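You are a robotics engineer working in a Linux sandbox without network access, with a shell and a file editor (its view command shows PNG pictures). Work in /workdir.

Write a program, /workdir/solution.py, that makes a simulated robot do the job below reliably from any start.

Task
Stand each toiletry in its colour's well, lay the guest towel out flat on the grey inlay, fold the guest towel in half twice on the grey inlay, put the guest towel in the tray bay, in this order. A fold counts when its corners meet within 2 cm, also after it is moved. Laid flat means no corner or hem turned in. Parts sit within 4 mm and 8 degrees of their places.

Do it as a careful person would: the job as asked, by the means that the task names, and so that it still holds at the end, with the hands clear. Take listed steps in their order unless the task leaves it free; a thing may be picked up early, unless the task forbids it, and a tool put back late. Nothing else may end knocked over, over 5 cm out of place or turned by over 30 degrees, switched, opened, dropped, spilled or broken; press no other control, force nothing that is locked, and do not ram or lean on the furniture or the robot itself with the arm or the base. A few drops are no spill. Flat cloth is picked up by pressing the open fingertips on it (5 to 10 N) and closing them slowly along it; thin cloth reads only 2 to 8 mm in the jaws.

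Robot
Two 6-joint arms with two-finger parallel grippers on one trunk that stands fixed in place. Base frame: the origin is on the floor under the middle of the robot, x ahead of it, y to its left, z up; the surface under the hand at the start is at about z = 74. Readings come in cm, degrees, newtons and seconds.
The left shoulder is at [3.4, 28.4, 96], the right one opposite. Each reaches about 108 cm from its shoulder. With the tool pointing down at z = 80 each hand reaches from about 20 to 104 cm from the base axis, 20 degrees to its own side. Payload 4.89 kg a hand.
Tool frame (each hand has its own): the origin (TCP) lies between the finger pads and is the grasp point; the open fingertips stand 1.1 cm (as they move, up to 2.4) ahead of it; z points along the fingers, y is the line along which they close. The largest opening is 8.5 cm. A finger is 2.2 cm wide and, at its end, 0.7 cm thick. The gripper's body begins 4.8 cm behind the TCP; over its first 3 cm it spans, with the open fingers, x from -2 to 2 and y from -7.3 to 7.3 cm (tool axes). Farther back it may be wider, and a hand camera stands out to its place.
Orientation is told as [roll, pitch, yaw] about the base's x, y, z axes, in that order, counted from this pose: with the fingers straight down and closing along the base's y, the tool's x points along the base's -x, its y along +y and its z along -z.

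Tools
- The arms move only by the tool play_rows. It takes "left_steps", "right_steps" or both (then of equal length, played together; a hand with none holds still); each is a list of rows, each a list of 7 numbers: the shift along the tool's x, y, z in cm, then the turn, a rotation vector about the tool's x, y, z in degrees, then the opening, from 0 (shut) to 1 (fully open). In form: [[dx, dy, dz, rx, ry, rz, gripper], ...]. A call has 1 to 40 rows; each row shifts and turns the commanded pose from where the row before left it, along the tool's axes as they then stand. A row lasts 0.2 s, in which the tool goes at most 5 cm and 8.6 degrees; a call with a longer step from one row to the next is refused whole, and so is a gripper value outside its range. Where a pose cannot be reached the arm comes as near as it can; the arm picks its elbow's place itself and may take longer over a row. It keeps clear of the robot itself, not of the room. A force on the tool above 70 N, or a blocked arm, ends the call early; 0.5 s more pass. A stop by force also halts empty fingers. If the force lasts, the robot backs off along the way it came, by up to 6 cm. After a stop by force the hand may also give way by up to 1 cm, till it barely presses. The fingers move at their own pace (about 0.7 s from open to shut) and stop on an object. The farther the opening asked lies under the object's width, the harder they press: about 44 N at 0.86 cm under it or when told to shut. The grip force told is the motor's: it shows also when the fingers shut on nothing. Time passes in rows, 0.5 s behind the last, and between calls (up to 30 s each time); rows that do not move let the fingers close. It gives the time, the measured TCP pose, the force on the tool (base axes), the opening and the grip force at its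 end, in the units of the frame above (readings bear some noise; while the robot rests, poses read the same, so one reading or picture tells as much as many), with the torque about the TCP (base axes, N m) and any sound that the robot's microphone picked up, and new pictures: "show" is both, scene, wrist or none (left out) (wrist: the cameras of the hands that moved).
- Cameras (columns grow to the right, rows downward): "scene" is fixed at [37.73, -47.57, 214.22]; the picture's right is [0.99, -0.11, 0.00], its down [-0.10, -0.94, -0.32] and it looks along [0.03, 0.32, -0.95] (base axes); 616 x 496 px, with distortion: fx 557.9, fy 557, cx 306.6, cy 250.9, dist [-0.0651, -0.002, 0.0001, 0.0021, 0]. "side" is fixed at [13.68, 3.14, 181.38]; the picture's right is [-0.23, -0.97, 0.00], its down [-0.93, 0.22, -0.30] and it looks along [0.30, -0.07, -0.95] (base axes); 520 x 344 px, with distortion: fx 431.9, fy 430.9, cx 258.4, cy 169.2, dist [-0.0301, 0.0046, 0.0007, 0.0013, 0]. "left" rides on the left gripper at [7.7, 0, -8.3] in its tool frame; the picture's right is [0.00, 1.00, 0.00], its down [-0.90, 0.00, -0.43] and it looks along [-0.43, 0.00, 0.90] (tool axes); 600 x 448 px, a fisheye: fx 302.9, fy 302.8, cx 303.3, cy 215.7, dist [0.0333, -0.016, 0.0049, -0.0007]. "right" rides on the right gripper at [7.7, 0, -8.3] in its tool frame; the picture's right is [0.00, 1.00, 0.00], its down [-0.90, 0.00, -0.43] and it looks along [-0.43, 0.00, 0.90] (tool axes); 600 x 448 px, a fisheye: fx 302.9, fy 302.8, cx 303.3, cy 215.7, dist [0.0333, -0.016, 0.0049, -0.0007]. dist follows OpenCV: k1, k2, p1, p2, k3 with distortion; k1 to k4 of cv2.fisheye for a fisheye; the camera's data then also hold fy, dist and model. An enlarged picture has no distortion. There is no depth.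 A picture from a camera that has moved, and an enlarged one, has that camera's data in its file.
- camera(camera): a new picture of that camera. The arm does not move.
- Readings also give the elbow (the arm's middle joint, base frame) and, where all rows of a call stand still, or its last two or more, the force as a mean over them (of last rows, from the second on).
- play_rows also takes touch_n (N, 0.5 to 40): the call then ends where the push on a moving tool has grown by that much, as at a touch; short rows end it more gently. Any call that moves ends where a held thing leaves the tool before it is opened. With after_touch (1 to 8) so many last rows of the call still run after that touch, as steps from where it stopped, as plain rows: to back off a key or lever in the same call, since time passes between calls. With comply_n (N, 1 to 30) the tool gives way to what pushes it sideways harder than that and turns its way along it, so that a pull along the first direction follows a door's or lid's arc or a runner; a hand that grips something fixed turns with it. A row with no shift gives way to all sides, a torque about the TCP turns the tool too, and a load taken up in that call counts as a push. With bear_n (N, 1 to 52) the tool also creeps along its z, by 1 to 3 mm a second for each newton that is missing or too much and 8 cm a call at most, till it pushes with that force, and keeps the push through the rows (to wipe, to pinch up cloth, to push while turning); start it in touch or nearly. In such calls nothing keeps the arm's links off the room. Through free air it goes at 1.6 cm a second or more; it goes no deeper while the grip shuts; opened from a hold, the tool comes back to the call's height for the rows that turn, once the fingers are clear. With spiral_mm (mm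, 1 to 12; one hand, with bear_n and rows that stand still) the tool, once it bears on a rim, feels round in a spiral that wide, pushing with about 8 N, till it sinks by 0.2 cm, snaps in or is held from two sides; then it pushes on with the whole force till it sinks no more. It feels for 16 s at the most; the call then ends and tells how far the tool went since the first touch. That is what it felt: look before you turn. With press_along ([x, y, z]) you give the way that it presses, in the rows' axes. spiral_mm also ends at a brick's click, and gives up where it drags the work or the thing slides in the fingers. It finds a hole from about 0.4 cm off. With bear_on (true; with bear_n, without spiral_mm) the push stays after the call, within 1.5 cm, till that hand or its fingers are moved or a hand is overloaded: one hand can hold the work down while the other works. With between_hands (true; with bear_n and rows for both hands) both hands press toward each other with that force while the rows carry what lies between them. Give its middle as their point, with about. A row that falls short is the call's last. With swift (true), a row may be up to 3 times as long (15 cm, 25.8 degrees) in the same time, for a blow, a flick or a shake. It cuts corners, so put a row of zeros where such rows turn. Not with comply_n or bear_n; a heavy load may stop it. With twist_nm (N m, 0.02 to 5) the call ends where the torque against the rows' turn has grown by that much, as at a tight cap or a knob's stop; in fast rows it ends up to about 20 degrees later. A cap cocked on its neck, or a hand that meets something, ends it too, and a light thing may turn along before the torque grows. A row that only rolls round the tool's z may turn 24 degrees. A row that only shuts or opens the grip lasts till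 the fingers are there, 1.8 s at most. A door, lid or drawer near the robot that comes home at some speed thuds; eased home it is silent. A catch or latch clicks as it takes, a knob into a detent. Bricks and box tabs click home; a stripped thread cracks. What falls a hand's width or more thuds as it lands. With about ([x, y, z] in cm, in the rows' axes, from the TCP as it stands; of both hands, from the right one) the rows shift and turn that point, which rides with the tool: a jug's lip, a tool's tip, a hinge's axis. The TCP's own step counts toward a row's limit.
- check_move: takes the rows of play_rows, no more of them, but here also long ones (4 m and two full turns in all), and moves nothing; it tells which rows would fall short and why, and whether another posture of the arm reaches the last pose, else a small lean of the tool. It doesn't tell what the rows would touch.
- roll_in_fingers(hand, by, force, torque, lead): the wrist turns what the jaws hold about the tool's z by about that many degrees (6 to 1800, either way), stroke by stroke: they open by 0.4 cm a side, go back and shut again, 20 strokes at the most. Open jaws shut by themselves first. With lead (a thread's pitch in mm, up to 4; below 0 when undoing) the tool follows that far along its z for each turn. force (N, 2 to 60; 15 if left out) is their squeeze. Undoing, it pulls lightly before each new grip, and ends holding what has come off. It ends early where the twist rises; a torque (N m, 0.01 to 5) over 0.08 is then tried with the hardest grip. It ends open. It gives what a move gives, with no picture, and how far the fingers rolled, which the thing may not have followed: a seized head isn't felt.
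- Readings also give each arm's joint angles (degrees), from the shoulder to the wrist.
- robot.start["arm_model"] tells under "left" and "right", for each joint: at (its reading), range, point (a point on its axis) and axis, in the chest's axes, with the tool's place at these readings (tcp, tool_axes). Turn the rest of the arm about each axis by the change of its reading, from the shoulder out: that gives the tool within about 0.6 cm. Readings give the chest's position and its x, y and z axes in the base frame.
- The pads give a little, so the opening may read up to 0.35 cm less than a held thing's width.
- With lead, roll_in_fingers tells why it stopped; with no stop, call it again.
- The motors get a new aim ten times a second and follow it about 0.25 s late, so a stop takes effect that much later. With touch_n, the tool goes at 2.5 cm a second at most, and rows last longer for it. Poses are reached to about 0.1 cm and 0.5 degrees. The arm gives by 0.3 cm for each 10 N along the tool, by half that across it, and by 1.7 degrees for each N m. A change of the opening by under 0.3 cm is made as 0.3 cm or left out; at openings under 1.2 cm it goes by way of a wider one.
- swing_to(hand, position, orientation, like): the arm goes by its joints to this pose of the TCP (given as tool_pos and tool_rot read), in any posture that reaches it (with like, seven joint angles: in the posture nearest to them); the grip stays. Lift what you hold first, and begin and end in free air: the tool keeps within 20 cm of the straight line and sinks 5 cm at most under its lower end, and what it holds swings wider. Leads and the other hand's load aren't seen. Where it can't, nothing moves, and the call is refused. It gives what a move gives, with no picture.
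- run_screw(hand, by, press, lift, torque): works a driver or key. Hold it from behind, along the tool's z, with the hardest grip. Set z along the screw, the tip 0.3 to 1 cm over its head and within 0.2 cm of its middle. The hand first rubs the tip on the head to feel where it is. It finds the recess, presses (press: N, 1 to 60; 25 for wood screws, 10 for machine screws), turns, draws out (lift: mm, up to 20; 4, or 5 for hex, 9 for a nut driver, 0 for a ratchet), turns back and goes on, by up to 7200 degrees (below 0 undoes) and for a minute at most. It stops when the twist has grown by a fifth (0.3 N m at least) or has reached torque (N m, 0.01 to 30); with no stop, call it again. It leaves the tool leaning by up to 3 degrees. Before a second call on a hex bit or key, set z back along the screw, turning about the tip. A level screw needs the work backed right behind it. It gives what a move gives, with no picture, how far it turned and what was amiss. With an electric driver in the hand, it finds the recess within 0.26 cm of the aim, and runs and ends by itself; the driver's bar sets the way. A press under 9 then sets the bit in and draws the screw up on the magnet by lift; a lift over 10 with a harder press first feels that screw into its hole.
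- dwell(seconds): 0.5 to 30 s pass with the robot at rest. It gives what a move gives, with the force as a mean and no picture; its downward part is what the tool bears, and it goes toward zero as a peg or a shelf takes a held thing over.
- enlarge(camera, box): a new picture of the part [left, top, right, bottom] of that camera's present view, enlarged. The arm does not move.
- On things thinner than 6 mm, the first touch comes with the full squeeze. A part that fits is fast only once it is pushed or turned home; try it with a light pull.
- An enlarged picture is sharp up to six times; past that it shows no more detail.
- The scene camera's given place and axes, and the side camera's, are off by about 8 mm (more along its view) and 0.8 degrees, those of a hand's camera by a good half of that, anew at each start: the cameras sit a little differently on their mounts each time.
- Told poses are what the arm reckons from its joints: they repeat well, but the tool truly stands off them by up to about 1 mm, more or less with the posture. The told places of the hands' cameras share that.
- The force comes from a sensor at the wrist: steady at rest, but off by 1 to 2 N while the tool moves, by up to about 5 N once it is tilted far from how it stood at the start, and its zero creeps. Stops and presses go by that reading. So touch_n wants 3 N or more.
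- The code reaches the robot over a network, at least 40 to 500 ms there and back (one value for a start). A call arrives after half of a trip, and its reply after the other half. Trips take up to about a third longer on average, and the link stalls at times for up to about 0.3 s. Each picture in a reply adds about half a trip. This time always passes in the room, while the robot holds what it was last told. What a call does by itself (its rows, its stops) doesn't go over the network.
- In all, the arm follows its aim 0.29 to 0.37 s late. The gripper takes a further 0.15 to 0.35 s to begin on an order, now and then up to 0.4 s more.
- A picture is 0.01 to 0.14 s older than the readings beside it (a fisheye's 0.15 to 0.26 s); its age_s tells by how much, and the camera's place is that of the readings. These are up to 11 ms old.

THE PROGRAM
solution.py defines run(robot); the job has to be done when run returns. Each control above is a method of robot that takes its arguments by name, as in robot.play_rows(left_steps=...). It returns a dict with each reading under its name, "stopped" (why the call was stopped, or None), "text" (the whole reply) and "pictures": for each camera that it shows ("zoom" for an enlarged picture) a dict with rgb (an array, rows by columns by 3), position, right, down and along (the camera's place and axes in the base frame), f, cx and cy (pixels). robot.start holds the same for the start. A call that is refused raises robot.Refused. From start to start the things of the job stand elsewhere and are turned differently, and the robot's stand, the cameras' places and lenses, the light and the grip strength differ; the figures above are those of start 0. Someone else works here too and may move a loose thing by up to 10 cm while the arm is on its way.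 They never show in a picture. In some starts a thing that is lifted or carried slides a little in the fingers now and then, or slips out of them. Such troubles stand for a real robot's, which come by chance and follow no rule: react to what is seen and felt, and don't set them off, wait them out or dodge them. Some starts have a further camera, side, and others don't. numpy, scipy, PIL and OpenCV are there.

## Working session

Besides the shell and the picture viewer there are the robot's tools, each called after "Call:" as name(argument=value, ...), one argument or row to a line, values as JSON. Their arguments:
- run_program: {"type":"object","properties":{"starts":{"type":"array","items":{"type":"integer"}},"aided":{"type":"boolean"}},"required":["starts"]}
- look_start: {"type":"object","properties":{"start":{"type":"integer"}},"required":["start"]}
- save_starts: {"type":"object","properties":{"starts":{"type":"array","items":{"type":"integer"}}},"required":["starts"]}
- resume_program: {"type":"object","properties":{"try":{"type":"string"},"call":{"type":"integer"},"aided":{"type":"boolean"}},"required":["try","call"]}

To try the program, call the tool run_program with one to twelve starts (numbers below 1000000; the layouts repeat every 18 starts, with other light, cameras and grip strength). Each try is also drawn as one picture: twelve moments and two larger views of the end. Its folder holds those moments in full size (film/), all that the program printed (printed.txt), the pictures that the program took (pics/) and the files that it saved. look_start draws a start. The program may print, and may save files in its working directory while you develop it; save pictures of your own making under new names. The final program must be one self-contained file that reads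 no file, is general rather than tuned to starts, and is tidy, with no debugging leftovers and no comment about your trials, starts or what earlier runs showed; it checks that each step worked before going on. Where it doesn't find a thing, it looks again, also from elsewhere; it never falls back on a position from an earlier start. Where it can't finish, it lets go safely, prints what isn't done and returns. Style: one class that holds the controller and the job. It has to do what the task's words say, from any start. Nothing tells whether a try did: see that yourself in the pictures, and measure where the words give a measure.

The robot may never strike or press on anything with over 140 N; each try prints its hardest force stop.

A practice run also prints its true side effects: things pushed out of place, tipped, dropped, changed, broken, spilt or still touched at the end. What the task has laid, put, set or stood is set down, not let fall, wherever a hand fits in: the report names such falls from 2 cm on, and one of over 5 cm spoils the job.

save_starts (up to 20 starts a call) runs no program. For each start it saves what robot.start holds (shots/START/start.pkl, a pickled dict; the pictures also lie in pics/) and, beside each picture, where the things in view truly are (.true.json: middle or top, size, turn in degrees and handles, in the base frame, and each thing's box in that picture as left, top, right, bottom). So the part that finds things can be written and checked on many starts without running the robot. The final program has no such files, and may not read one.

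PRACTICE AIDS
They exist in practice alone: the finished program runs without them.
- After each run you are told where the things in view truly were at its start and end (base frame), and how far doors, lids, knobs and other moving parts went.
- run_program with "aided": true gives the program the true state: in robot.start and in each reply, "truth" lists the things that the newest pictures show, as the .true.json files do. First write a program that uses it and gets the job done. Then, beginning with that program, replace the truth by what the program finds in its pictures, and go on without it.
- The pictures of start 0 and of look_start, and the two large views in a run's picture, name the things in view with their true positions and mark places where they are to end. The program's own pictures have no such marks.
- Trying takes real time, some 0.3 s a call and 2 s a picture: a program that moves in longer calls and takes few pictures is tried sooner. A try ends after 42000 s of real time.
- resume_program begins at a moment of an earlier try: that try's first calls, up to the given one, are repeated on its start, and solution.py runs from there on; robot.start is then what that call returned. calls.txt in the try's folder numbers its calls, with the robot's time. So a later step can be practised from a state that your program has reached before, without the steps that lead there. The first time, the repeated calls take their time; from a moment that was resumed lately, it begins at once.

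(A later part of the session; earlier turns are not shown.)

Call:
run_program(
  starts=[150,154,155,156,157,158,159,161,165,168,183,186],
)

```text
start 150: the program ran to its end; ended at 1297 s after 490 calls; force stops 0; side effects: none; picture: runs/051_start150/film.png
truly, at the start (base frame, cm): bath oil flask middle [60.7, 41.7, 78.7], turned -131.0 degrees; mouthwash flask middle [74.7, 35.2, 78.4], turned -53.0 degrees; hand cream flask middle [56.3, 34.9, 78.3], turned 32.0 degrees; bath salts jar middle [67.2, 30.2, 77.7], turned 6.0 degrees; sun lotion flask middle [51.2, 35.8, 78.5], turned -8.0 degrees; lip balm pot middle [47.1, 37.7, 77.3], turned 87.0 degrees; guest towel middle [67.1, 5.2, 76.3], its own corners [[63.0, 4.8, 74.3], [74.7, -4.0, 74.3], [78.5, 9.2, 74.3], [52.8, 7.7, 74.3]], 26% lying open; grey inlay top [61.0, 4.0, 74.0], turned -90.0 degrees; tray bay top [60.0, -33.1, 74.6], turned -90.0 degrees; work board middle [60.3, 36.4, 74.4], turned -107.0 degrees; bath tray middle [60.0, -36.5, 75.1], turned -90.0 degrees; letter box door of flat 8 middle [44.2, -59.6, 100.7], turned to 0.0 degrees (shut 0.0, open 88.0); letter flap of flat 8 middle [44.2, -59.6, 104.0], turned to -0.0 degrees (shut 0.0, open 80.0); letter box lock of flat 7 middle [61.2, -61.0, 99.0], turned to 0.0 degrees (shut 0.0, open 90.0)
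truly, at the end (base frame, cm): bath oil flask middle [73.0, -46.4, 78.4], turned 90.0 degrees; mouthwash flask middle [68.0, -46.2, 78.1], turned -128.0 degrees; hand cream flask middle [63.2, -46.0, 78.0], turned -43.0 degrees; bath salts jar middle [58.2, -45.9, 77.4], turned -68.0 degrees; sun lotion flask middle [53.2, -45.6, 78.2], turned -98.0 degrees; lip balm pot middle [48.3, -45.5, 77.0], turned -14.0 degrees; guest towel middle [60.8, -34.6, 75.9], its own corners [[71.3, -27.7, 75.6], [71.3, -27.9, 75.0], [71.6, -27.8, 77.1], [70.4, -26.8, 76.1]], 25% lying open; grey inlay top [61.0, 4.0, 74.0], turned -90.0 degrees; tray bay top [61.1, -33.9, 74.6], turned -92.0 degrees; work board middle [60.4, 36.5, 74.4], turned -107.0 degrees; bath tray middle [61.0, -37.4, 75.1], turned -92.0 degrees; letter box lock of flat 7 middle [61.2, -61.0, 99.0], turned to 0.0 degrees (shut 0.0, open 90.0); letter box door of flat 8 middle [44.2, -59.6, 100.7], turned to 0.0 degrees (shut 0.0, open 88.0); letter flap of flat 8 middle [44.2, -59.6, 104.0], turned to -0.0 degrees (shut 0.0, open 80.0); letter box door of flat 7 middle [71.2, -59.6, 100.7], turned to 0.0 degrees (shut 0.0, open 88.0); letter flap of flat 7 middle [71.2, -59.6, 104.0], turned to -0.0 degrees (shut 0.0, open 80.0)
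truly, parts that move: letter box door of flat 8 turns from 0 (shut) to 88 (open) degrees: 0 at the start, 0 to 0 on the way, 0 at the end; letter flap of flat 8 turns from 0 (shut) to 80 (open) degrees: -0 at the start, -0 to -0 on the way, -0 at the end; letter box lock of flat 7 turns from 0 (shut) to 90 (open) degrees: 0 at the start, 0 to 0 on the way, 0 at the end; letter box door of flat 7 turns from 0 (shut) to 88 (open) degrees: 0 at the start, 0 to 0 on the way, 0 at the end; letter flap of flat 7 turns from 0 (shut) to 80 (open) degrees: -0 at the start, -0 to -0 on the way, -0 at the end; letter box door of flat 5 turns from 0 (shut) to 88 (open) degrees: 0 at the start, 0 to 0 on the way, 0 at the end; letter box door of flat 6 turns from 0 (shut) to 88 (open) degrees: 0 at the start, 0 to 0 on the way, 0 at the end; letter flap of flat 6 turns from 0 (shut) to 80 (open) degrees: -0 at the start, -0 to -0 on the way, -0 at the end
see_to_towel: the corners do not meet after the first fold
The job is done.

start 154: the program ran to its end; ended at 878 s after 401 calls; force stops 0; side effects: none; picture: runs/051_start154/film.png
truly, at the start (base frame, cm): bath oil flask middle [39.2, 23.8, 77.8], turned 52.0 degrees; mouthwash flask middle [69.6, 28.4, 78.4], turned -93.0 degrees; hand cream flask middle [60.9, 40.9, 75.3], turned -4.0 degrees; bath salts jar middle [68.9, 34.5, 77.7], turned -36.0 degrees; sun lotion flask middle [62.3, 33.4, 78.5], turned 111.0 degrees; lip balm pot middle [46.6, 24.8, 76.4], turned 54.0 degrees; guest towel middle [50.7, -1.1, 76.4], its own corners [[46.6, -1.6, 74.3], [60.2, -7.7, 74.3], [58.3, 5.3, 74.3], [34.9, -1.5, 74.3]], 25% lying open; grey inlay top [56.0, -1.0, 74.0], turned -90.0 degrees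; tray bay top [55.0, -38.1, 74.6], turned -90.0 degrees; work board middle [57.3, 31.5, 74.4], turned -93.0 degrees; letter box door of flat 5 middle [66.2, -64.6, 113.2], turned to 0.0 degrees (shut 0.0, open 88.0); letter flap of flat 7 middle [66.2, -64.6, 104.0], turned to -0.0 degrees (shut 0.0, open 80.0); letter box lock of flat 5 middle [56.2, -66.0, 111.5], turned to 0.0 degrees (shut 0.0, open 90.0); letter box door of flat 7 middle [66.2, -64.6, 100.7], turned to 0.0 degrees (shut 0.0, open 88.0); letter flap of flat 5 middle [66.2, -64.6, 116.5], turned to -0.0 degrees (shut 0.0, open 80.0); bath tray middle [55.0, -41.5, 75.1], turned -90.0 degrees
truly, at the end (base frame, cm): bath oil flask middle [67.2, -49.8, 78.4], turned 4.0 degrees; mouthwash flask middle [62.3, -49.8, 78.1], turned -154.0 degrees; hand cream flask middle [57.3, -49.9, 78.0], turned 93.0 degrees; bath salts jar middle [52.5, -50.0, 77.4], turned -133.0 degrees; sun lotion flask middle [47.5, -49.9, 78.2], turned 51.0 degrees; lip balm pot middle [42.7, -49.9, 77.0], turned -140.0 degrees; guest towel middle [55.0, -38.2, 75.8], its own corners [[65.7, -31.1, 74.9], [65.5, -31.1, 75.5], [65.5, -30.9, 76.1], [65.6, -32.3, 77.6]], 25% lying open; grey inlay top [56.0, -1.0, 74.0], turned -90.0 degrees; tray bay top [55.0, -38.0, 74.6], turned -90.0 degrees; work board middle [57.3, 31.5, 74.4], turned -93.0 degrees; bath tray middle [55.0, -41.4, 75.1], turned -90.0 degrees; letter box lock of flat 7 middle [56.2, -66.0, 99.0], turned to 0.0 degrees (shut 0.0, open 90.0); letter box door of flat 8 middle [39.2, -64.6, 100.7], turned to 0.0 degrees (shut 0.0, open 88.0); letter flap of flat 8 middle [39.2, -64.6, 104.0], turned to -0.0 degrees (shut 0.0, open 80.0); letter box door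 of flat 7 middle [66.2, -64.6, 100.7], turned to 0.0 degrees (shut 0.0, open 88.0); letter flap of flat 7 middle [66.2, -64.6, 104.0], turned to -0.0 degrees (shut 0.0, open 80.0)
truly, parts that move: letter box door of flat 5 turns from 0 (shut) to 88 (open) degrees: 0 at the start, 0 to 0 on the way, 0 at the end; letter flap of flat 7 turns from 0 (shut) to 80 (open) degrees: -0 at the start, -0 to -0 on the way, -0 at the end; letter box lock of flat 5 turns from 0 (shut) to 90 (open) degrees: 0 at the start, 0 to 0 on the way, 0 at the end; letter box door of flat 7 turns from 0 (shut) to 88 (open) degrees: 0 at the start, 0 to 0 on the way, 0 at the end; letter flap of flat 5 turns from 0 (shut) to 80 (open) degrees: -0 at the start, -0 to -0 on the way, -0 at the end; letter box lock of flat 7 turns from 0 (shut) to 90 (open) degrees: 0 at the start, 0 to 0 on the way, 0 at the end; letter box door of flat 8 turns from 0 (shut) to 88 (open) degrees: 0 at the start, 0 to 0 on the way, 0 at the end; letter flap of flat 8 turns from 0 (shut) to 80 (open) degrees: -0 at the start, -0 to -0 on the way, -0 at the end
advance_a_toiletry: stopped in row 17 (left hand): the held thing left the tool; the commanded pose is now the measured one
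advance_a_toiletry: the orange toiletry is not where it was
The job is done.

start 155: the program ran to its end; ended at 2151 s after 1024 calls; force stops 0; side effects: none; picture: runs/051_start155/film.png
truly, at the start (base frame, cm): bath oil flask middle [59.4, 16.1, 75.4], turned -5.0 degrees; mouthwash flask middle [55.5, 30.5, 78.4], turned 100.0 degrees; hand cream flask middle [50.8, 16.5, 75.3], turned 0.0 degrees; bath salts jar middle [66.3, 28.8, 77.7], turned -54.0 degrees; sun lotion flask middle [47.6, 27.6, 78.5], turned 155.0 degrees; lip balm pot middle [45.6, 15.9, 75.5], turned -179.0 degrees; guest towel middle [64.5, 0.3, 76.4], its own corners [[60.4, 0.3, 74.3], [72.1, -9.0, 74.3], [73.5, 3.2, 74.3], [48.8, 2.8, 74.3]], 27% lying open; grey inlay top [56.0, -6.0, 74.0], turned -90.0 degrees; tray bay top [55.0, -43.1, 74.6], turned -90.0 degrees; bath tray middle [55.0, -46.5, 75.1], turned -90.0 degrees; work board middle [55.0, 25.5, 74.4], turned -90.0 degrees; letter box door of flat 7 middle [66.2, -69.6, 100.7], turned to 0.0 degrees (shut 0.0, open 88.0); letter box door of flat 8 middle [39.2, -69.6, 100.7], turned to 0.0 degrees (shut 0.0, open 88.0); letter box door of flat 6 middle [39.2, -69.6, 113.2], turned to 0.0 degrees (shut 0.0, open 88.0)
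truly, at the end (base frame, cm): bath oil flask middle [67.2, -55.0, 78.4], turned -41.0 degrees; mouthwash flask middle [62.3, -55.0, 78.1], turned 71.0 degrees; hand cream flask middle [57.3, -55.0, 78.0], turned 72.0 degrees; bath salts jar middle [52.5, -55.0, 77.4], turned -94.0 degrees; sun lotion flask middle [47.6, -55.1, 78.2], turned 66.0 degrees; lip balm pot middle [42.7, -55.0, 77.0], turned 176.0 degrees; guest towel middle [54.9, -42.9, 75.8], its own corners [[65.7, -35.8, 75.4], [65.4, -36.0, 74.9], [65.5, -36.4, 76.9], [65.2, -35.1, 76.3]], 26% lying open; grey inlay top [56.0, -6.0, 74.0], turned -90.0 degrees; tray bay top [55.0, -43.0, 74.6], turned -90.0 degrees; work board middle [55.0, 25.5, 74.4], turned -90.0 degrees; bath tray middle [55.0, -46.5, 75.1], turned -90.0 degrees; letter box lock of flat 7 middle [56.2, -71.0, 99.0], turned to 0.0 degrees (shut 0.0, open 90.0); letter box door of flat 8 middle [39.2, -69.6, 100.7], turned to 0.0 degrees (shut 0.0, open 88.0); letter box door of flat 7 middle [66.2, -69.6, 100.7], turned to 0.0 degrees (shut 0.0, open 88.0); letter flap of flat 7 middle [66.2, -69.6, 104.0], turned to -0.0 degrees (shut 0.0, open 80.0); letter box door of flat 6 middle [39.2, -69.6, 113.2], turned to 0.0 degrees (shut 0.0, open 88.0)
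truly, parts that move: letter box door of flat 7 turns from 0 (shut) to 88 (open) degrees: 0 at the start, 0 to 0 on the way, 0 at the end; letter box door of flat 8 turns from 0 (shut) to 88 (open) degrees: 0 at the start, 0 to 0 on the way, 0 at the end; letter box door of flat 6 turns from 0 (shut) to 88 (open) degrees: 0 at the start, 0 to 0 on the way, 0 at the end; letter box lock of flat 7 turns from 0 (shut) to 90 (open) degrees: 0 at the start, 0 to 0 on the way, 0 at the end; letter flap of flat 7 turns from 0 (shut) to 80 (open) degrees: -0 at the start, -0 to -0 on the way, -0 at the end
advance_a_toiletry: stopped in row 5 (left hand): the held thing left the tool; the commanded pose is now the measured one
advance_a_toiletry: stopped in row 19 (left hand): the held thing left the tool; the commanded pose is now the measured one
lay_out: stopped in row 18 (left hand): the held thing left the tool; the commanded pose is now the measured one
see_to_towel: the corners do not meet after the second fold
lay_out: the towel's opposite corners were not found
lay_out: the towel shows no corner to take
lay_out: the towel shows no corner to take
lay_out: the towel shows no corner to take
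see_to_towel: the corners do not meet after the second fold
The job is done.

start 156: the program ran to its end; ended at 1524 s after 684 calls; force stops 0; side effects: none; picture: runs/051_start156/film.png
truly, at the start (base frame, cm): bath oil flask middle [66.5, 25.1, 78.7], turned -90.0 degrees; mouthwash flask middle [51.7, 21.4, 78.4], turned -152.0 degrees; hand cream flask middle [59.8, 16.6, 75.3], turned -180.0 degrees; bath salts jar middle [63.5, 30.2, 77.7], turned -176.0 degrees; sun lotion flask middle [79.5, 31.4, 75.2], turned -93.0 degrees; lip balm pot middle [48.6, 30.3, 77.3], turned -82.0 degrees; guest towel middle [57.5, -6.3, 76.4], its own corners [[53.6, -6.6, 74.3], [66.1, -13.9, 74.3], [69.0, -1.7, 74.3], [41.6, -5.1, 74.3]], 26% lying open; grey inlay top [61.0, -6.0, 74.0], turned -90.0 degrees; tray bay top [60.0, -43.1, 74.6], turned -90.0 degrees; work board middle [60.0, 25.5, 74.4], turned -90.0 degrees; bath tray middle [60.0, -46.5, 75.1], turned -90.0 degrees; letter flap of flat 7 middle [71.2, -69.6, 104.0], turned to -0.0 degrees (shut 0.0, open 80.0); letter box door of flat 7 middle [71.2, -69.6, 100.7], turned to 0.0 degrees (shut 0.0, open 88.0); letter box door of flat 5 middle [71.2, -69.6, 113.2], turned to 0.0 degrees (shut 0.0, open 88.0); letter box lock of flat 7 middle [61.2, -71.0, 99.0], turned to 0.0 degrees (shut 0.0, open 90.0); letter box lock of flat 5 middle [61.2, -71.0, 111.5], turned to 0.0 degrees (shut 0.0, open 90.0)
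truly, at the end (base frame, cm): bath oil flask middle [72.2, -55.0, 78.4], turned 165.0 degrees; mouthwash flask middle [67.3, -55.0, 78.1], turned 149.0 degrees; hand cream flask middle [62.5, -55.0, 78.0], turned 161.0 degrees; bath salts jar middle [57.6, -55.0, 77.4], turned 65.0 degrees; sun lotion flask middle [52.7, -55.0, 78.2], turned -15.0 degrees; lip balm pot middle [47.8, -54.9, 77.0], turned 145.0 degrees; guest towel middle [59.8, -42.9, 75.8], its own corners [[70.0, -35.9, 75.5], [70.3, -35.6, 74.9], [70.6, -36.8, 76.9], [70.2, -35.4, 76.2]], 25% lying open; grey inlay top [61.0, -6.0, 74.0], turned -90.0 degrees; tray bay top [60.0, -43.1, 74.6], turned -90.0 degrees; work board middle [60.0, 25.5, 74.4], turned -90.0 degrees; bath tray middle [60.0, -46.5, 75.1], turned -90.0 degrees; letter box lock of flat 7 middle [61.2, -71.0, 99.0], turned to 0.0 degrees (shut 0.0, open 90.0); letter box door of flat 8 middle [44.2, -69.6, 100.7], turned to 0.0 degrees (shut 0.0, open 88.0); letter flap of flat 8 middle [44.2, -69.6, 104.0], turned to -0.0 degrees (shut 0.0, open 80.0); letter box door of flat 7 middle [71.2, -69.6, 100.7], turned to 0.0 degrees (shut 0.0, open 88.0); letter flap of flat 7 middle [71.2, -69.6, 104.0], turned to -0.0 degrees (shut 0.0, open 80.0)
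truly, parts that move: letter flap of flat 7 turns from 0 (shut) to 80 (open) degrees: -0 at the start, -0 to -0 on the way, -0 at the end; letter box door of flat 7 turns from 0 (shut) to 88 (open) degrees: 0 at the start, 0 to 0 on the way, 0 at the end; letter box door of flat 5 turns from 0 (shut) to 88 (open) degrees: 0 at the start, 0 to 0 on the way, 0 at the end; letter box lock of flat 7 turns from 0 (shut) to 90 (open) degrees: 0 at the start, 0 to 0 on the way, 0 at the end; letter box lock of flat 5 turns from 0 (shut) to 90 (open) degrees: 0 at the start, 0 to 0 on the way, 0 at the end; letter box door of flat 8 turns from 0 (shut) to 88 (open) degrees: 0 at the start, 0 to 0 on the way, 0 at the end; letter flap of flat 8 turns from 0 (shut) to 80 (open) degrees: -0 at the start, -0 to -0 on the way, -0 at the end; letter box door of flat 6 turns from 0 (shut) to 88 (open) degrees: 0 at the start, 0 to 0 on the way, 0 at the end
advance_a_toiletry: the green toiletry is not where it was
see_to_towel: the corners have parted on the way to the bay
The job is done.

start 157: the program ran to its end; ended at 789 s after 355 calls; force stops 0; side effects: none; picture: runs/051_start157/film.png
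truly, at the start (base frame, cm): bath oil flask middle [44.8, 36.2, 75.4], turned -175.0 degrees; mouthwash flask middle [51.9, 22.7, 78.4], turned -85.0 degrees; hand cream flask middle [51.2, 32.5, 77.4], turned 152.0 degrees; bath salts jar middle [67.0, 30.7, 77.7], turned -124.0 degrees; sun lotion flask middle [43.4, 22.7, 78.5], turned -84.0 degrees; lip balm pot middle [47.1, 15.4, 75.5], turned 1.0 degrees; guest towel middle [53.7, 1.0, 76.3], its own corners [[49.7, 0.7, 74.3], [62.3, -6.8, 74.3], [65.1, 6.3, 74.3], [38.0, 1.9, 74.3]], 26% lying open; grey inlay top [56.0, -6.0, 74.0], turned -90.0 degrees; tray bay top [55.0, -43.1, 74.6], turned -90.0 degrees; work board middle [53.7, 25.7, 74.4], turned -86.0 degrees; bath tray middle [55.0, -46.5, 75.1], turned -90.0 degrees; letter flap of flat 7 middle [66.2, -69.6, 104.0], turned to -0.0 degrees (shut 0.0, open 80.0); letter box door of flat 5 middle [66.2, -69.6, 113.2], turned to 0.0 degrees (shut 0.0, open 88.0); letter box door of flat 7 middle [66.2, -69.6, 100.7], turned to 0.0 degrees (shut 0.0, open 88.0); letter box lock of flat 7 middle [56.2, -71.0, 99.0], turned to 0.0 degrees (shut 0.0, open 90.0); blue shorts middle [104.7, 28.4, 78.1], its own corners (two of the hem, then the upper outer ends) [[98.9, 30.4, 74.2], [100.0, 19.0, 74.1], [110.4, 18.4, 74.2], [112.5, 31.2, 75.8]], the middle of its top edge [106.1, 22.3, 74.1], 15% lying open
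truly, at the end (base frame, cm): bath oil flask middle [67.2, -54.9, 78.4], turned 177.0 degrees; mouthwash flask middle [62.3, -54.9, 78.1], turned -176.0 degrees; hand cream flask middle [57.4, -55.0, 78.0], turned 137.0 degrees; bath salts jar middle [52.5, -55.0, 77.4], turned -154.0 degrees; sun lotion flask middle [47.7, -54.9, 78.2], turned -153.0 degrees; lip balm pot middle [42.7, -54.9, 77.0], turned -20.0 degrees; guest towel middle [55.1, -43.3, 75.9], its own corners [[65.3, -36.1, 76.6], [65.5, -35.0, 76.0], [65.4, -35.7, 75.4], [65.1, -36.1, 74.9]], 26% lying open; grey inlay top [56.0, -6.0, 74.0], turned -90.0 degrees; tray bay top [55.0, -43.0, 74.6], turned -90.0 degrees; work board middle [53.8, 25.7, 74.4], turned -86.0 degrees; bath tray middle [55.0, -46.5, 75.1], turned -90.0 degrees; letter box lock of flat 7 middle [56.2, -71.0, 99.0], turned to 0.0 degrees (shut 0.0, open 90.0); letter box door of flat 8 middle [39.2, -69.6, 100.7], turned to 0.0 degrees (shut 0.0, open 88.0); letter box door of flat 7 middle [66.2, -69.6, 100.7], turned to 0.0 degrees (shut 0.0, open 88.0); letter flap of flat 7 middle [66.2, -69.6, 104.0], turned to -0.0 degrees (shut 0.0, open 80.0); letter box lock of flat 8 middle [29.2, -71.0, 99.0], turned to 0.0 degrees (shut 0.0, open 90.0)
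truly, parts that move: letter flap of flat 7 turns from 0 (shut) to 80 (open) degrees: -0 at the start, -0 to -0 on the way, -0 at the end; letter box door of flat 5 turns from 0 (shut) to 88 (open) degrees: 0 at the start, 0 to 0 on the way, 0 at the end; letter box door of flat 7 turns from 0 (shut) to 88 (open) degrees: 0 at the start, 0 to 0 on the way, 0 at the end; letter box lock of flat 7 turns from 0 (shut) to 90 (open) degrees: 0 at the start, 0 to 0 on the way, 0 at the end; letter box door of flat 8 turns from 0 (shut) to 88 (open) degrees: 0 at the start, 0 to 0 on the way, 0 at the end; letter box lock of flat 8 turns from 0 (shut) to 90 (open) degrees: 0 at the start, 0 to 0 on the way, 0 at the end
advance_a_toiletry: stopped in row 17 (left hand): the held thing left the tool; the commanded pose is now the measured one
The job is done.

start 158: the program ran to its end; ended at 1644 s after 747 calls; force stops 0; side effects: bt item0 on the floor; picture: runs/051_start158/film.png
truly, at the start (base frame, cm): bath oil flask middle [41.2, 34.3, 78.7], turned 163.0 degrees; mouthwash flask middle [70.8, 19.2, 75.6], turned 7.0 degrees; hand cream flask middle [47.6, 34.4, 78.3], turned -76.0 degrees; bath salts jar middle [58.1, 34.9, 77.7], turned 0.0 degrees; sun lotion flask middle [54.1, 27.2, 78.5], turned -11.0 degrees; lip balm pot middle [43.2, 27.1, 77.3], turned 103.0 degrees; guest towel middle [57.4, 9.4, 76.3], its own corners [[53.4, 8.6, 74.3], [66.7, 2.4, 74.3], [66.3, 13.2, 74.3], [41.6, 8.6, 74.3]], 27% lying open; grey inlay top [56.0, -1.0, 74.0], turned -90.0 degrees; tray bay top [55.0, -38.1, 74.6], turned -90.0 degrees; work board middle [55.3, 31.8, 74.4], turned -92.0 degrees; bath tray middle [55.0, -41.5,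 75.1], turned -90.0 degrees
truly, at the end (base frame, cm): bath oil flask middle [-12.7, 55.2, 1.4], turned -114.0 degrees; mouthwash flask middle [62.3, -50.0, 78.1], turned -112.0 degrees; hand cream flask middle [57.4, -50.0, 78.0], turned -176.0 degrees; bath salts jar middle [52.5, -50.0, 77.4], turned -124.0 degrees; sun lotion flask middle [47.7, -50.0, 78.2], turned -87.0 degrees; lip balm pot middle [42.8, -50.0, 77.0], turned -3.0 degrees; guest towel middle [57.4, 9.4, 76.3], its own corners [[53.4, 8.6, 74.3], [66.7, 2.4, 74.3], [66.3, 13.2, 74.3], [41.6, 8.6, 74.3]], 27% lying open; grey inlay top [56.0, -1.0, 74.0], turned -90.0 degrees; tray bay top [55.0, -38.1, 74.6], turned -90.0 degrees; work board middle [55.3, 31.8, 74.4], turned -92.0 degrees; bath tray middle [55.0, -41.5, 75.1], turned -90.0 degrees; letter box lock of flat 7 middle [56.2, -66.0, 99.0], turned to 0.0 degrees (shut 0.0, open 90.0); letter box door of flat 8 middle [39.2, -64.6, 100.7], turned to 0.0 degrees (shut 0.0, open 88.0); letter box door of flat 7 middle [66.2, -64.6, 100.7], turned to 0.0 degrees (shut 0.0, open 88.0); letter flap of flat 7 middle [66.2, -64.6, 104.0], turned to -0.0 degrees (shut 0.0, open 80.0); letter box door of flat 6 middle [39.2, -64.6, 113.2], turned to 0.0 degrees (shut 0.0, open 88.0)
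truly, parts that move: letter box door of flat 8 turns from 0 (shut) to 88 (open) degrees: 0 at the start, 0 to 0 on the way, 0 at the end; letter box door of flat 6 turns from 0 (shut) to 88 (open) degrees: 0 at the start, 0 to 0 on the way, 0 at the end; letter box door of flat 7 turns from 0 (shut) to 88 (open) degrees: 0 at the start, 0 to 0 on the way, 0 at the end; letter box lock of flat 7 turns from 0 (shut) to 90 (open) degrees: 0 at the start, 0 to 0 on the way, 0 at the end; letter flap of flat 8 turns from 0 (shut) to 80 (open) degrees: -0 at the start, -0 to -0 on the way, -0 at the end; letter box lock of flat 8 turns from 0 (shut) to 90 (open) degrees: 0 at the start, 0 to 0 on the way, 0 at the end; letter flap of flat 7 turns from 0 (shut) to 80 (open) degrees: -0 at the start, -0 to -0 on the way, -0 at the end
advance_a_toiletry: stopped in row 6 (left hand): the held thing left the tool; the commanded pose is now the measured one
advance_a_toiletry: the orange toiletry is not where it was
advance_a_toiletry: stopped in row 9 (right hand): the held thing left the tool; the commanded pose is now the measured one
advance_a_toiletry: no toiletry can be reached
advance_a_toiletry: no toiletry can be reached
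advance_a_toiletry: the orange toiletry is not where it was
advance_a_toiletry: the orange toiletry is not where it was
advance_a_toiletry: the orange toiletry is not where it was
advance_a_toiletry: the orange toiletry is not where it was
advance_a_toiletry: the orange toiletry is not where it was
advance_a_toiletry: the orange toiletry is not where it was
advance_a_toiletry: no toiletry can be reached
advance_a_toiletry: no toiletry can be reached
advance_a_toiletry: no toiletry can be reached
advance_a_toiletry: the orange toiletry is not where it was
advance_a_toiletry: the orange toiletry is not where it was
advance_a_toiletry: no toiletry can be reached
advance_a_toiletry: no toiletry can be reached
advance_a_toiletry: the orange toiletry is not where it was
advance_a_toiletry: the orange toiletry is not where it was
advance_a_toiletry: no toiletry can be reached
advance_a_toiletry: the orange toiletry is not where it was
advance_a_toiletry: no toiletry can be reached
advance_a_toiletry: the orange toiletry is not where it was
advance_a_toiletry: the orange toiletry is not where it was
Not done: the orange toiletry in its well; the towel, folded twice, in the bay

start 159: the program ran to its end; ended at 2767 s after 1054 calls; force stops 0; side effects: none; picture: runs/051_start159/film.png
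truly, at the start (base frame, cm): bath oil flask middle [51.4, 32.5, 78.7], turned 138.0 degrees; mouthwash flask middle [80.4, 21.9, 75.6], turned 80.0 degrees; hand cream flask middle [58.1, 23.4, 78.3], turned 123.0 degrees; bath salts jar middle [68.0, 36.0, 75.8], turned 166.0 degrees; sun lotion flask middle [59.3, 32.5, 78.5], turned -13.0 degrees; lip balm pot middle [47.4, 27.6, 77.3], turned -84.0 degrees; guest towel middle [58.0, 0.7, 76.3], its own corners [[53.9, 0.1, 74.3], [67.1, -6.5, 74.3], [66.8, 4.1, 74.3], [42.0, 0.6, 74.3]], 27% lying open; grey inlay top [61.0, -6.0, 74.0], turned -90.0 degrees; tray bay top [60.0, -43.1, 74.6], turned -90.0 degrees; work board middle [61.4, 27.1, 74.4], turned -101.0 degrees; bath tray middle [60.0, -46.5, 75.1], turned -90.0 degrees; letter flap of flat 7 middle [71.2, -69.6, 104.0], turned to -0.0 degrees (shut 0.0, open 80.0); letter box door of flat 7 middle [71.2, -69.6, 100.7], turned to 0.0 degrees (shut 0.0, open 88.0); letter box door of flat 5 middle [71.2, -69.6, 113.2], turned to 0.0 degrees (shut 0.0, open 88.0)
truly, at the end (base frame, cm): bath oil flask middle [72.0, -54.9, 78.4], turned -41.0 degrees; mouthwash flask middle [67.1, -54.8, 78.1], turned -101.0 degrees; hand cream flask middle [62.2, -54.7, 78.0], turned 34.0 degrees; bath salts jar middle [57.4, -54.8, 77.4], turned -118.0 degrees; sun lotion flask middle [52.4, -54.8, 78.2], turned -148.0 degrees; lip balm pot middle [47.5, -54.7, 77.0], turned 156.0 degrees; guest towel middle [59.8, -43.2, 75.8], its own corners [[69.7, -36.2, 74.9], [69.9, -35.2, 75.5], [70.3, -35.2, 76.1], [69.9, -36.2, 77.7]], 26% lying open; grey inlay top [61.0, -6.0, 74.0], turned -90.0 degrees; tray bay top [59.9, -42.9, 74.6], turned -90.0 degrees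; work board middle [61.4, 27.1, 74.4], turned -101.0 degrees; bath tray middle [59.9, -46.4, 75.1], turned -90.0 degrees; letter box lock of flat 7 middle [61.2, -71.0, 99.0], turned to 0.0 degrees (shut 0.0, open 90.0); letter box door of flat 8 middle [44.2, -69.6, 100.7], turned to 0.0 degrees (shut 0.0, open 88.0); letter flap of flat 8 middle [44.2, -69.6, 104.0], turned to -0.0 degrees (shut 0.0, open 80.0); letter box door of flat 7 middle [71.2, -69.6, 100.7], turned to 0.0 degrees (shut 0.0, open 88.0); letter flap of flat 7 middle [71.2, -69.6, 104.0], turned to -0.0 degrees (shut 0.0, open 80.0)
truly, parts that move: letter flap of flat 7 turns from 0 (shut) to 80 (open) degrees: -0 at the start, -0 to -0 on the way, -0 at the end; letter box door of flat 7 turns from 0 (shut) to 88 (open) degrees: 0 at the start, 0 to 0 on the way, 0 at the end; letter box door of flat 5 turns from 0 (shut) to 88 (open) degrees: 0 at the start, 0 to 0 on the way, 0 at the end; letter box lock of flat 7 turns from 0 (shut) to 90 (open) degrees: 0 at the start, 0 to 0 on the way, 0 at the end; letter box door of flat 8 turns from 0 (shut) to 88 (open) degrees: 0 at the start, 0 to 0 on the way, 0 at the end; letter flap of flat 8 turns from 0 (shut) to 80 (open) degrees: -0 at the start, -0 to -0 on the way, -0 at the end; letter box door of flat 6 turns from 0 (shut) to 88 (open) degrees: 0 at the start, 0 to 0 on the way, 0 at the end; letter box lock of flat 8 turns from 0 (shut) to 90 (open) degrees: 0 at the start, 0 to 0 on the way, 0 at the end
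advance_a_toiletry: the blue toiletry is not where it was
see_to_towel: the corners have parted on the way to the bay
see_to_towel: the corners do not meet after the second fold
lay_out: stopped in row 12 (left hand): the held thing left the tool; the commanded pose is now the measured one
see_to_towel: the corners have parted on the way to the bay
lay_out: the towel's opposite corners were not found
The job is done.

start 161: the program ran to its end; ended at 1244 s after 571 calls; force stops 0; side effects: none; picture: runs/051_start161/film.png
truly, at the start (base frame, cm): bath oil flask middle [40.8, 29.7, 78.7], turned 164.0 degrees; mouthwash flask middle [58.1, 20.9, 75.6], turned 3.0 degrees; hand cream flask middle [68.7, 24.2, 77.4], turned -141.0 degrees; bath salts jar middle [58.3, 41.3, 75.8], turned -177.0 degrees; sun lotion flask middle [52.1, 27.4, 78.5], turned 25.0 degrees; lip balm pot middle [46.1, 20.9, 75.5], turned 0.0 degrees; guest towel middle [56.3, -2.6, 76.2], its own corners [[52.2, -1.5, 74.3], [62.2, -12.7, 74.3], [69.2, -0.1, 74.3], [41.4, 2.0, 74.3]], 27% lying open; grey inlay top [56.0, -1.0, 74.0], turned -90.0 degrees; tray bay top [55.0, -38.1, 74.6], turned -90.0 degrees; bath tray middle [55.0, -41.5, 75.1], turned -90.0 degrees; work board middle [54.2, 30.7, 74.4], turned -87.0 degrees; letter box door of flat 7 middle [66.2, -64.6, 100.7], turned to 0.0 degrees (shut 0.0, open 88.0); letter box door of flat 8 middle [39.2, -64.6, 100.7], turned to 0.0 degrees (shut 0.0, open 88.0); letter box door of flat 6 middle [39.2, -64.6, 113.2], turned to 0.0 degrees (shut 0.0, open 88.0)
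truly, at the end (base frame, cm): bath oil flask middle [67.3, -50.2, 78.4], turned 45.0 degrees; mouthwash flask middle [62.4, -50.2, 78.1], turned 56.0 degrees; hand cream flask middle [57.5, -50.2, 78.0], turned 128.0 degrees; bath salts jar middle [52.6, -50.1, 77.4], turned -129.0 degrees; sun lotion flask middle [47.7, -50.1, 78.2], turned -50.0 degrees; lip balm pot middle [42.7, -50.0, 77.0], turned -115.0 degrees; guest towel middle [54.9, -38.6, 75.8], its own corners [[64.7, -30.1, 75.3], [64.9, -30.8, 74.9], [64.1, -31.1, 76.7], [64.0, -29.8, 76.2]], 25% lying open; grey inlay top [56.0, -1.0, 74.0], turned -90.0 degrees; tray bay top [55.0, -38.1, 74.6], turned -90.0 degrees; work board middle [54.2, 30.7, 74.4], turned -87.0 degrees; bath tray middle [55.0, -41.6, 75.1], turned -90.0 degrees; letter box lock of flat 7 middle [56.2, -66.0, 99.0], turned to 0.0 degrees (shut 0.0, open 90.0); letter box door of flat 8 middle [39.2, -64.6, 100.7], turned to 0.0 degrees (shut 0.0, open 88.0); letter box door of flat 7 middle [66.2, -64.6, 100.7], turned to 0.0 degrees (shut 0.0, open 88.0); letter flap of flat 7 middle [66.2, -64.6, 104.0], turned to -0.0 degrees (shut 0.0, open 80.0); letter box door of flat 6 middle [39.2, -64.6, 113.2], turned to 0.0 degrees (shut 0.0, open 88.0)
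truly, parts that move: letter box door of flat 7 turns from 0 (shut) to 88 (open) degrees: 0 at the start, 0 to 0 on the way, 0 at the end; letter box door of flat 8 turns from 0 (shut) to 88 (open) degrees: 0 at the start, 0 to 0 on the way, 0 at the end; letter box door of flat 6 turns from 0 (shut) to 88 (open) degrees: 0 at the start, 0 to 0 on the way, 0 at the end; letter box lock of flat 7 turns from 0 (shut) to 90 (open) degrees: 0 at the start, 0 to 0 on the way, 0 at the end; letter flap of flat 7 turns from 0 (shut) to 80 (open) degrees: -0 at the start, -0 to -0 on the way, -0 at the end
advance_a_toiletry: the purple toiletry is not where it was
see_to_towel: the corners do not meet after the second fold
lay_out: the towel shows no corner to take
The job is done.

start 165: the program ran to its end; ended at 836 s after 360 calls; force stops 0; side effects: none; picture: runs/051_start165/film.png
truly, at the start (base frame, cm): bath oil flask middle [58.7, 24.2, 75.4], turned -177.0 degrees; mouthwash flask middle [71.2, 24.3, 75.6], turned 0.0 degrees; hand cream flask middle [51.2, 34.6, 78.3], turned 51.0 degrees; bath salts jar middle [40.9, 39.1, 75.8], turned 90.0 degrees; sun lotion flask middle [50.0, 30.0, 78.5], turned -163.0 degrees; lip balm pot middle [59.4, 37.9, 77.3], turned -34.0 degrees; guest towel middle [63.6, 3.6, 76.4], its own corners [[59.4, 3.4, 74.3], [71.5, -4.9, 74.3], [73.5, 6.3, 74.3], [47.8, 4.5, 74.3]], 27% lying open; grey inlay top [61.0, 4.0, 74.0], turned -90.0 degrees; tray bay top [60.0, -33.1, 74.6], turned -90.0 degrees; work board middle [60.5, 34.8, 74.4], turned -90.0 degrees; bath tray middle [60.0, -36.5, 75.1], turned -90.0 degrees; letter box lock of flat 7 middle [61.2, -61.0, 99.0], turned to 0.0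 degrees (shut 0.0, open 90.0); letter flap of flat 7 middle [71.2, -59.6, 104.0], turned to -0.0 degrees (shut 0.0, open 80.0); letter box door of flat 7 middle [71.2, -59.6, 100.7], turned to 0.0 degrees (shut 0.0, open 88.0); letter flap of flat 8 middle [44.2, -59.6, 104.0], turned to -0.0 degrees (shut 0.0, open 80.0); letter box door of flat 8 middle [44.2, -59.6, 100.7], turned to 0.0 degrees (shut 0.0, open 88.0)
truly, at the end (base frame, cm): bath oil flask middle [72.1, -44.9, 78.4], turned 86.0 degrees; mouthwash flask middle [67.2, -44.9, 78.1], turned -64.0 degrees; hand cream flask middle [62.4, -45.0, 78.0], turned -68.0 degrees; bath salts jar middle [57.4, -44.9, 77.4], turned 71.0 degrees; sun lotion flask middle [52.5, -44.9, 78.2], turned 81.0 degrees; lip balm pot middle [47.6, -44.8, 77.0], turned -100.0 degrees; guest towel middle [60.1, -33.5, 75.9], its own corners [[70.0, -26.1, 76.8], [70.4, -25.0, 76.0], [70.5, -26.0, 75.5], [69.9, -26.3, 74.9]], 26% lying open; grey inlay top [61.0, 4.0, 74.0], turned -90.0 degrees; tray bay top [60.0, -33.0, 74.6], turned -90.0 degrees; work board middle [60.5, 34.8, 74.4], turned -90.0 degrees; bath tray middle [59.9, -36.4, 75.1], turned -90.0 degrees; letter box lock of flat 7 middle [61.2, -61.0, 99.0], turned to 0.0 degrees (shut 0.0, open 90.0); letter box door of flat 8 middle [44.2, -59.6, 100.7], turned to 0.0 degrees (shut 0.0, open 88.0); letter flap of flat 8 middle [44.2, -59.6, 104.0], turned to -0.0 degrees (shut 0.0, open 80.0); letter box door of flat 7 middle [71.2, -59.6, 100.7], turned to 0.0 degrees (shut 0.0, open 88.0); letter flap of flat 7 middle [71.2, -59.6, 104.0], turned to -0.0 degrees (shut 0.0, open 80.0)
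truly, parts that move: letter box lock of flat 7 turns from 0 (shut) to 90 (open) degrees: 0 at the start, 0 to 0 on the way, 0 at the end; letter flap of flat 7 turns from 0 (shut) to 80 (open) degrees: -0 at the start, -0 to -0 on the way, -0 at the end; letter box door of flat 7 turns from 0 (shut) to 88 (open) degrees: 0 at the start, 0 to 0 on the way, 0 at the end; letter flap of flat 8 turns from 0 (shut) to 80 (open) degrees: -0 at the start, -0 to -0 on the way, -0 at the end; letter box door of flat 8 turns from 0 (shut) to 88 (open) degrees: 0 at the start, 0 to 0 on the way, 0 at the end; letter box door of flat 6 turns from 0 (shut) to 88 (open) degrees: 0 at the start, 0 to 0 on the way, 0 at the end; letter flap of flat 6 turns from 0 (shut) to 80 (open) degrees: -0 at the start, -0 to -0 on the way, -0 at the end; letter box lock of flat 8 turns from 0 (shut) to 90 (open) degrees: 0 at the start, 0 to 0 on the way, 0 at the end
advance_a_toiletry: the green toiletry is not where it was
The job is done.

start 168: the program ran to its end; ended at 2034 s after 891 calls; force stops 0; side effects: none; picture: runs/051_start168/film.png
truly, at the start (base frame, cm): bath oil flask middle [60.7, 41.7, 78.7], turned -131.0 degrees; mouthwash flask middle [74.7, 35.2, 78.4], turned -53.0 degrees; hand cream flask middle [56.3, 34.9, 78.3], turned 32.0 degrees; bath salts jar middle [67.2, 30.2, 77.7], turned 6.0 degrees; sun lotion flask middle [51.2, 35.8, 78.5], turned -8.0 degrees; lip balm pot middle [47.1, 37.7, 77.3], turned 87.0 degrees; guest towel middle [67.1, 5.2, 76.3], its own corners [[63.0, 4.8, 74.3], [74.7, -4.0, 74.3], [78.5, 9.2, 74.3], [52.8, 7.7, 74.3]], 26% lying open; grey inlay top [61.0, 4.0, 74.0], turned -90.0 degrees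; tray bay top [60.0, -33.1, 74.6], turned -90.0 degrees; work board middle [60.3, 36.4, 74.4], turned -107.0 degrees; bath tray middle [60.0, -36.5, 75.1], turned -90.0 degrees; letter flap of flat 8 middle [44.2, -59.6, 104.0], turned to -0.0 degrees (shut 0.0, open 80.0); letter box door of flat 6 middle [44.2, -59.6, 113.2], turned to 0.0 degrees (shut 0.0, open 88.0); letter box door of flat 8 middle [44.2, -59.6, 100.7], turned to 0.0 degrees (shut 0.0, open 88.0); letter flap of flat 6 middle [44.2, -59.6, 116.5], turned to -0.0 degrees (shut 0.0, open 80.0); letter box lock of flat 5 middle [61.2, -61.0, 111.5], turned to 0.0 degrees (shut 0.0, open 90.0)
truly, at the end (base frame, cm): bath oil flask middle [72.3, -45.1, 78.4], turned 93.0 degrees; mouthwash flask middle [67.3, -45.1, 78.1], turned -40.0 degrees; hand cream flask middle [62.5, -45.1, 78.0], turned -42.0 degrees; bath salts jar middle [57.5, -45.0, 77.4], turned -68.0 degrees; sun lotion flask middle [52.7, -45.0, 78.2], turned -114.0 degrees; lip balm pot middle [47.8, -45.0, 77.0], turned -12.0 degrees; guest towel middle [59.6, -33.1, 75.8], its own corners [[69.3, -24.9, 75.4], [70.0, -25.2, 74.9], [69.6, -26.1, 76.8], [69.6, -25.3, 76.3]], 25% lying open; grey inlay top [61.0, 4.0, 74.0], turned -90.0 degrees; tray bay top [60.0, -33.1, 74.6], turned -90.0 degrees; work board middle [60.4, 36.4, 74.4], turned -107.0 degrees; bath tray middle [60.0, -36.5, 75.1], turned -90.0 degrees; letter box lock of flat 7 middle [61.2, -61.0, 99.0], turned to 0.0 degrees (shut 0.0, open 90.0); letter box door of flat 8 middle [44.2, -59.6, 100.7], turned to 0.0 degrees (shut 0.0, open 88.0); letter flap of flat 8 middle [44.2, -59.6, 104.0], turned to -0.0 degrees (shut 0.0, open 80.0); letter box door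 of flat 7 middle [71.2, -59.6, 100.7], turned to 0.0 degrees (shut 0.0, open 88.0); letter flap of flat 7 middle [71.2, -59.6, 104.0], turned to -0.0 degrees (shut 0.0, open 80.0)
truly, parts that move: letter flap of flat 8 turns from 0 (shut) to 80 (open) degrees: -0 at the start, -0 to -0 on the way, -0 at the end; letter box door of flat 6 turns from 0 (shut) to 88 (open) degrees: 0 at the start, 0 to 0 on the way, 0 at the end; letter box door of flat 8 turns from 0 (shut) to 88 (open) degrees: 0 at the start, 0 to 0 on the way, 0 at the end; letter flap of flat 6 turns from 0 (shut) to 80 (open) degrees: -0 at the start, -0 to -0 on the way, -0 at the end; letter box lock of flat 5 turns from 0 (shut) to 90 (open) degrees: 0 at the start, 0 to 0 on the way, 0 at the end; letter box lock of flat 7 turns from 0 (shut) to 90 (open) degrees: 0 at the start, 0 to 0 on the way, 0 at the end; letter box door of flat 7 turns from 0 (shut) to 88 (open) degrees: 0 at the start, 0 to 0 on the way, 0 at the end; letter flap of flat 7 turns from 0 (shut) to 80 (open) degrees: -0 at the start, -0 to -0 on the way, -0 at the end
advance_a_toiletry: stopped in row 8 (left hand): the held thing left the tool; the commanded pose is now the measured one
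see_to_towel: the corners do not meet after the second fold
see_to_towel: the corners have parted on the way to the bay
see_to_towel: the corners do not meet after the second fold
The job is done.

start 183: the program ran to its end; ended at 3605 s after 1538 calls; force stops 0; side effects: none; picture: runs/051_start183/film.png
truly, at the start (base frame, cm): bath oil flask middle [58.7, 24.2, 75.4], turned -177.0 degrees; mouthwash flask middle [71.2, 24.3, 75.6], turned 0.0 degrees; hand cream flask middle [51.2, 34.6, 78.3], turned 51.0 degrees; bath salts jar middle [40.9, 39.1, 75.8], turned 90.0 degrees; sun lotion flask middle [50.0, 30.0, 78.5], turned -163.0 degrees; lip balm pot middle [59.4, 37.9, 77.3], turned -34.0 degrees; guest towel middle [63.6, 3.6, 76.4], its own corners [[59.4, 3.4, 74.3], [71.5, -4.9, 74.3], [73.5, 6.3, 74.3], [47.8, 4.5, 74.3]], 27% lying open; grey inlay top [61.0, 4.0, 74.0], turned -90.0 degrees; tray bay top [60.0, -33.1, 74.6], turned -90.0 degrees; work board middle [60.5, 34.8, 74.4], turned -90.0 degrees; letter box door of flat 7 middle [71.2, -59.6, 100.7], turned to 0.0 degrees (shut 0.0, open 88.0); letter flap of flat 7 middle [71.2, -59.6, 104.0], turned to -0.0 degrees (shut 0.0, open 80.0); bath tray middle [60.0, -36.5, 75.1], turned -90.0 degrees; letter box lock of flat 7 middle [61.2, -61.0, 99.0], turned to 0.0 degrees (shut 0.0, open 90.0); letter box door of flat 8 middle [44.2, -59.6, 100.7], turned to 0.0 degrees (shut 0.0, open 88.0); letter flap of flat 8 middle [44.2, -59.6, 104.0], turned to -0.0 degrees (shut 0.0, open 80.0)
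truly, at the end (base frame, cm): bath oil flask middle [72.2, -45.0, 78.4], turned 72.0 degrees; mouthwash flask middle [67.4, -45.0, 78.1], turned -80.0 degrees; hand cream flask middle [62.5, -45.0, 78.0], turned -84.0 degrees; bath salts jar middle [57.6, -45.0, 77.4], turned 71.0 degrees; sun lotion flask middle [52.7, -45.0, 78.2], turned 86.0 degrees; lip balm pot middle [47.9, -45.0, 77.0], turned -162.0 degrees; guest towel middle [60.3, -33.2, 75.8], its own corners [[70.2, -26.7, 76.7], [70.4, -25.2, 76.5], [71.1, -25.6, 75.4], [70.3, -25.7, 74.9]], 26% lying open; grey inlay top [61.0, 4.0, 74.0], turned -90.0 degrees; tray bay top [60.0, -33.1, 74.6], turned -90.0 degrees; work board middle [60.6, 34.9, 74.4], turned -90.0 degrees; bath tray middle [60.0, -36.5, 75.1], turned -90.0 degrees; letter box lock of flat 7 middle [61.2, -61.0, 99.0], turned to 0.0 degrees (shut 0.0, open 90.0); letter box door of flat 8 middle [44.2, -59.6, 100.7], turned to 0.0 degrees (shut 0.0, open 88.0); letter flap of flat 8 middle [44.2, -59.6, 104.0], turned to -0.0 degrees (shut 0.0, open 80.0); letter box door of flat 7 middle [71.2, -59.6, 100.7], turned to 0.0 degrees (shut 0.0, open 88.0); letter flap of flat 7 middle [71.2, -59.6, 104.0], turned to -0.0 degrees (shut 0.0, open 80.0)
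truly, parts that move: letter box door of flat 7 turns from 0 (shut) to 88 (open) degrees: 0 at the start, 0 to 0 on the way, 0 at the end; letter flap of flat 7 turns from 0 (shut) to 80 (open) degrees: -0 at the start, -0 to -0 on the way, -0 at the end; letter box lock of flat 7 turns from 0 (shut) to 90 (open) degrees: 0 at the start, 0 to 0 on the way, 0 at the end; letter box door of flat 8 turns from 0 (shut) to 88 (open) degrees: 0 at the start, 0 to 0 on the way, 0 at the end; letter flap of flat 8 turns from 0 (shut) to 80 (open) degrees: -0 at the start, -0 to -0 on the way, -0 at the end; letter box door of flat 6 turns from 0 (shut) to 88 (open) degrees: 0 at the start, 0 to 0 on the way, 0 at the end; letter box lock of flat 8 turns from 0 (shut) to 90 (open) degrees: 0 at the start, 0 to 0 on the way, 0 at the end
advance_a_toiletry: stopped in row 6 (left hand): the held thing left the tool; the commanded pose is now the measured one
see_to_towel: the corners do not meet after the first fold
lay_out: the towel shows no corner to take
see_to_towel: the corners have parted on the way to the bay
lay_out: the towel shows no corner to take
lay_out: the towel shows no corner to take
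see_to_towel: the corners have parted on the way to the bay
see_to_towel: the corners do not meet after the second fold
see_to_towel: the corners do not meet after the second fold
lay_out: the towel is not in sight
The job is done.

start 186: the program ran to its end; ended at 849 s after 400 calls; force stops 0; side effects: none; picture: runs/051_start186/film.png
truly, at the start (base frame, cm): bath oil flask middle [60.7, 41.7, 78.7], turned -131.0 degrees; mouthwash flask middle [74.7, 35.2, 78.4], turned -53.0 degrees; hand cream flask middle [56.3, 34.9, 78.3], turned 32.0 degrees; bath salts jar middle [67.2, 30.2, 77.7], turned 6.0 degrees; sun lotion flask middle [51.2, 35.8, 78.5], turned -8.0 degrees; lip balm pot middle [47.1, 37.7, 77.3], turned 87.0 degrees; guest towel middle [67.1, 5.2, 76.3], its own corners [[63.0, 4.8, 74.3], [74.7, -4.0, 74.3], [78.5, 9.2, 74.3], [52.8, 7.7, 74.3]], 26% lying open; grey inlay top [61.0, 4.0, 74.0], turned -90.0 degrees; tray bay top [60.0, -33.1, 74.6], turned -90.0 degrees; work board middle [60.3, 36.4, 74.4], turned -107.0 degrees; bath tray middle [60.0, -36.5, 75.1], turned -90.0 degrees; letter box door of flat 7 middle [71.2, -59.6, 100.7], turned to 0.0 degrees (shut 0.0, open 88.0); letter box door of flat 8 middle [44.2, -59.6, 100.7], turned to 0.0 degrees (shut 0.0, open 88.0); letter flap of flat 8 middle [44.2, -59.6, 104.0], turned to -0.0 degrees (shut 0.0, open 80.0); letter box door of flat 6 middle [44.2, -59.6, 113.2], turned to 0.0 degrees (shut 0.0, open 88.0)
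truly, at the end (base frame, cm): bath oil flask middle [72.2, -45.0, 78.4], turned 176.0 degrees; mouthwash flask middle [67.2, -45.0, 78.1], turned -131.0 degrees; hand cream flask middle [62.3, -44.9, 78.0], turned -43.0 degrees; bath salts jar middle [57.5, -45.0, 77.4], turned -69.0 degrees; sun lotion flask middle [52.5, -44.9, 78.2], turned -98.0 degrees; lip balm pot middle [47.7, -44.9, 77.0], turned -41.0 degrees; guest towel middle [60.6, -33.2, 75.8], its own corners [[71.6, -27.0, 74.9], [71.3, -26.9, 75.5], [72.0, -26.6, 76.2], [71.6, -27.7, 77.5]], 26% lying open; grey inlay top [61.0, 4.0, 74.0], turned -90.0 degrees; tray bay top [60.0, -33.0, 74.6], turned -90.0 degrees; work board middle [60.3, 36.4, 74.4], turned -107.0 degrees; bath tray middle [60.0, -36.5, 75.1], turned -90.0 degrees; letter box lock of flat 7 middle [61.2, -61.0, 99.0], turned to 0.0 degrees (shut 0.0, open 90.0); letter box door of flat 8 middle [44.2, -59.6, 100.7], turned to 0.0 degrees (shut 0.0, open 88.0); letter flap of flat 8 middle [44.2, -59.6, 104.0], turned to -0.0 degrees (shut 0.0, open 80.0); letter box door of flat 7 middle [71.2, -59.6, 100.7], turned to 0.0 degrees (shut 0.0, open 88.0); letter flap of flat 7 middle [71.2, -59.6, 104.0], turned to -0.0 degrees (shut 0.0, open 80.0)
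truly, parts that move: letter box door of flat 7 turns from 0 (shut) to 88 (open) degrees: 0 at the start, 0 to 0 on the way, 0 at the end; letter box door of flat 8 turns from 0 (shut) to 88 (open) degrees: 0 at the start, 0 to 0 on the way, 0 at the end; letter flap of flat 8 turns from 0 (shut) to 80 (open) degrees: -0 at the start, -0 to -0 on the way, -0 at the end; letter box door of flat 6 turns from 0 (shut) to 88 (open) degrees: 0 at the start, 0 to 0 on the way, 0 at the end; letter flap of flat 6 turns from 0 (shut) to 80 (open) degrees: -0 at the start, -0 to -0 on the way, -0 at the end; letter box lock of flat 8 turns from 0 (shut) to 90 (open) degrees: 0 at the start, 0 to 0 on the way, 0 at the end; letter box lock of flat 7 turns from 0 (shut) to 90 (open) degrees: 0 at the start, 0 to 0 on the way, 0 at the end; letter box lock of flat 6 turns from 0 (shut) to 90 (open) degrees: 0 at the start, 0 to 0 on the way, 0 at the end
advance_a_toiletry: stopped in row 5 (right hand): the held thing left the tool; the commanded pose is now the measured one
advance_a_toiletry: the green toiletry is not where it was
The job is done.
```

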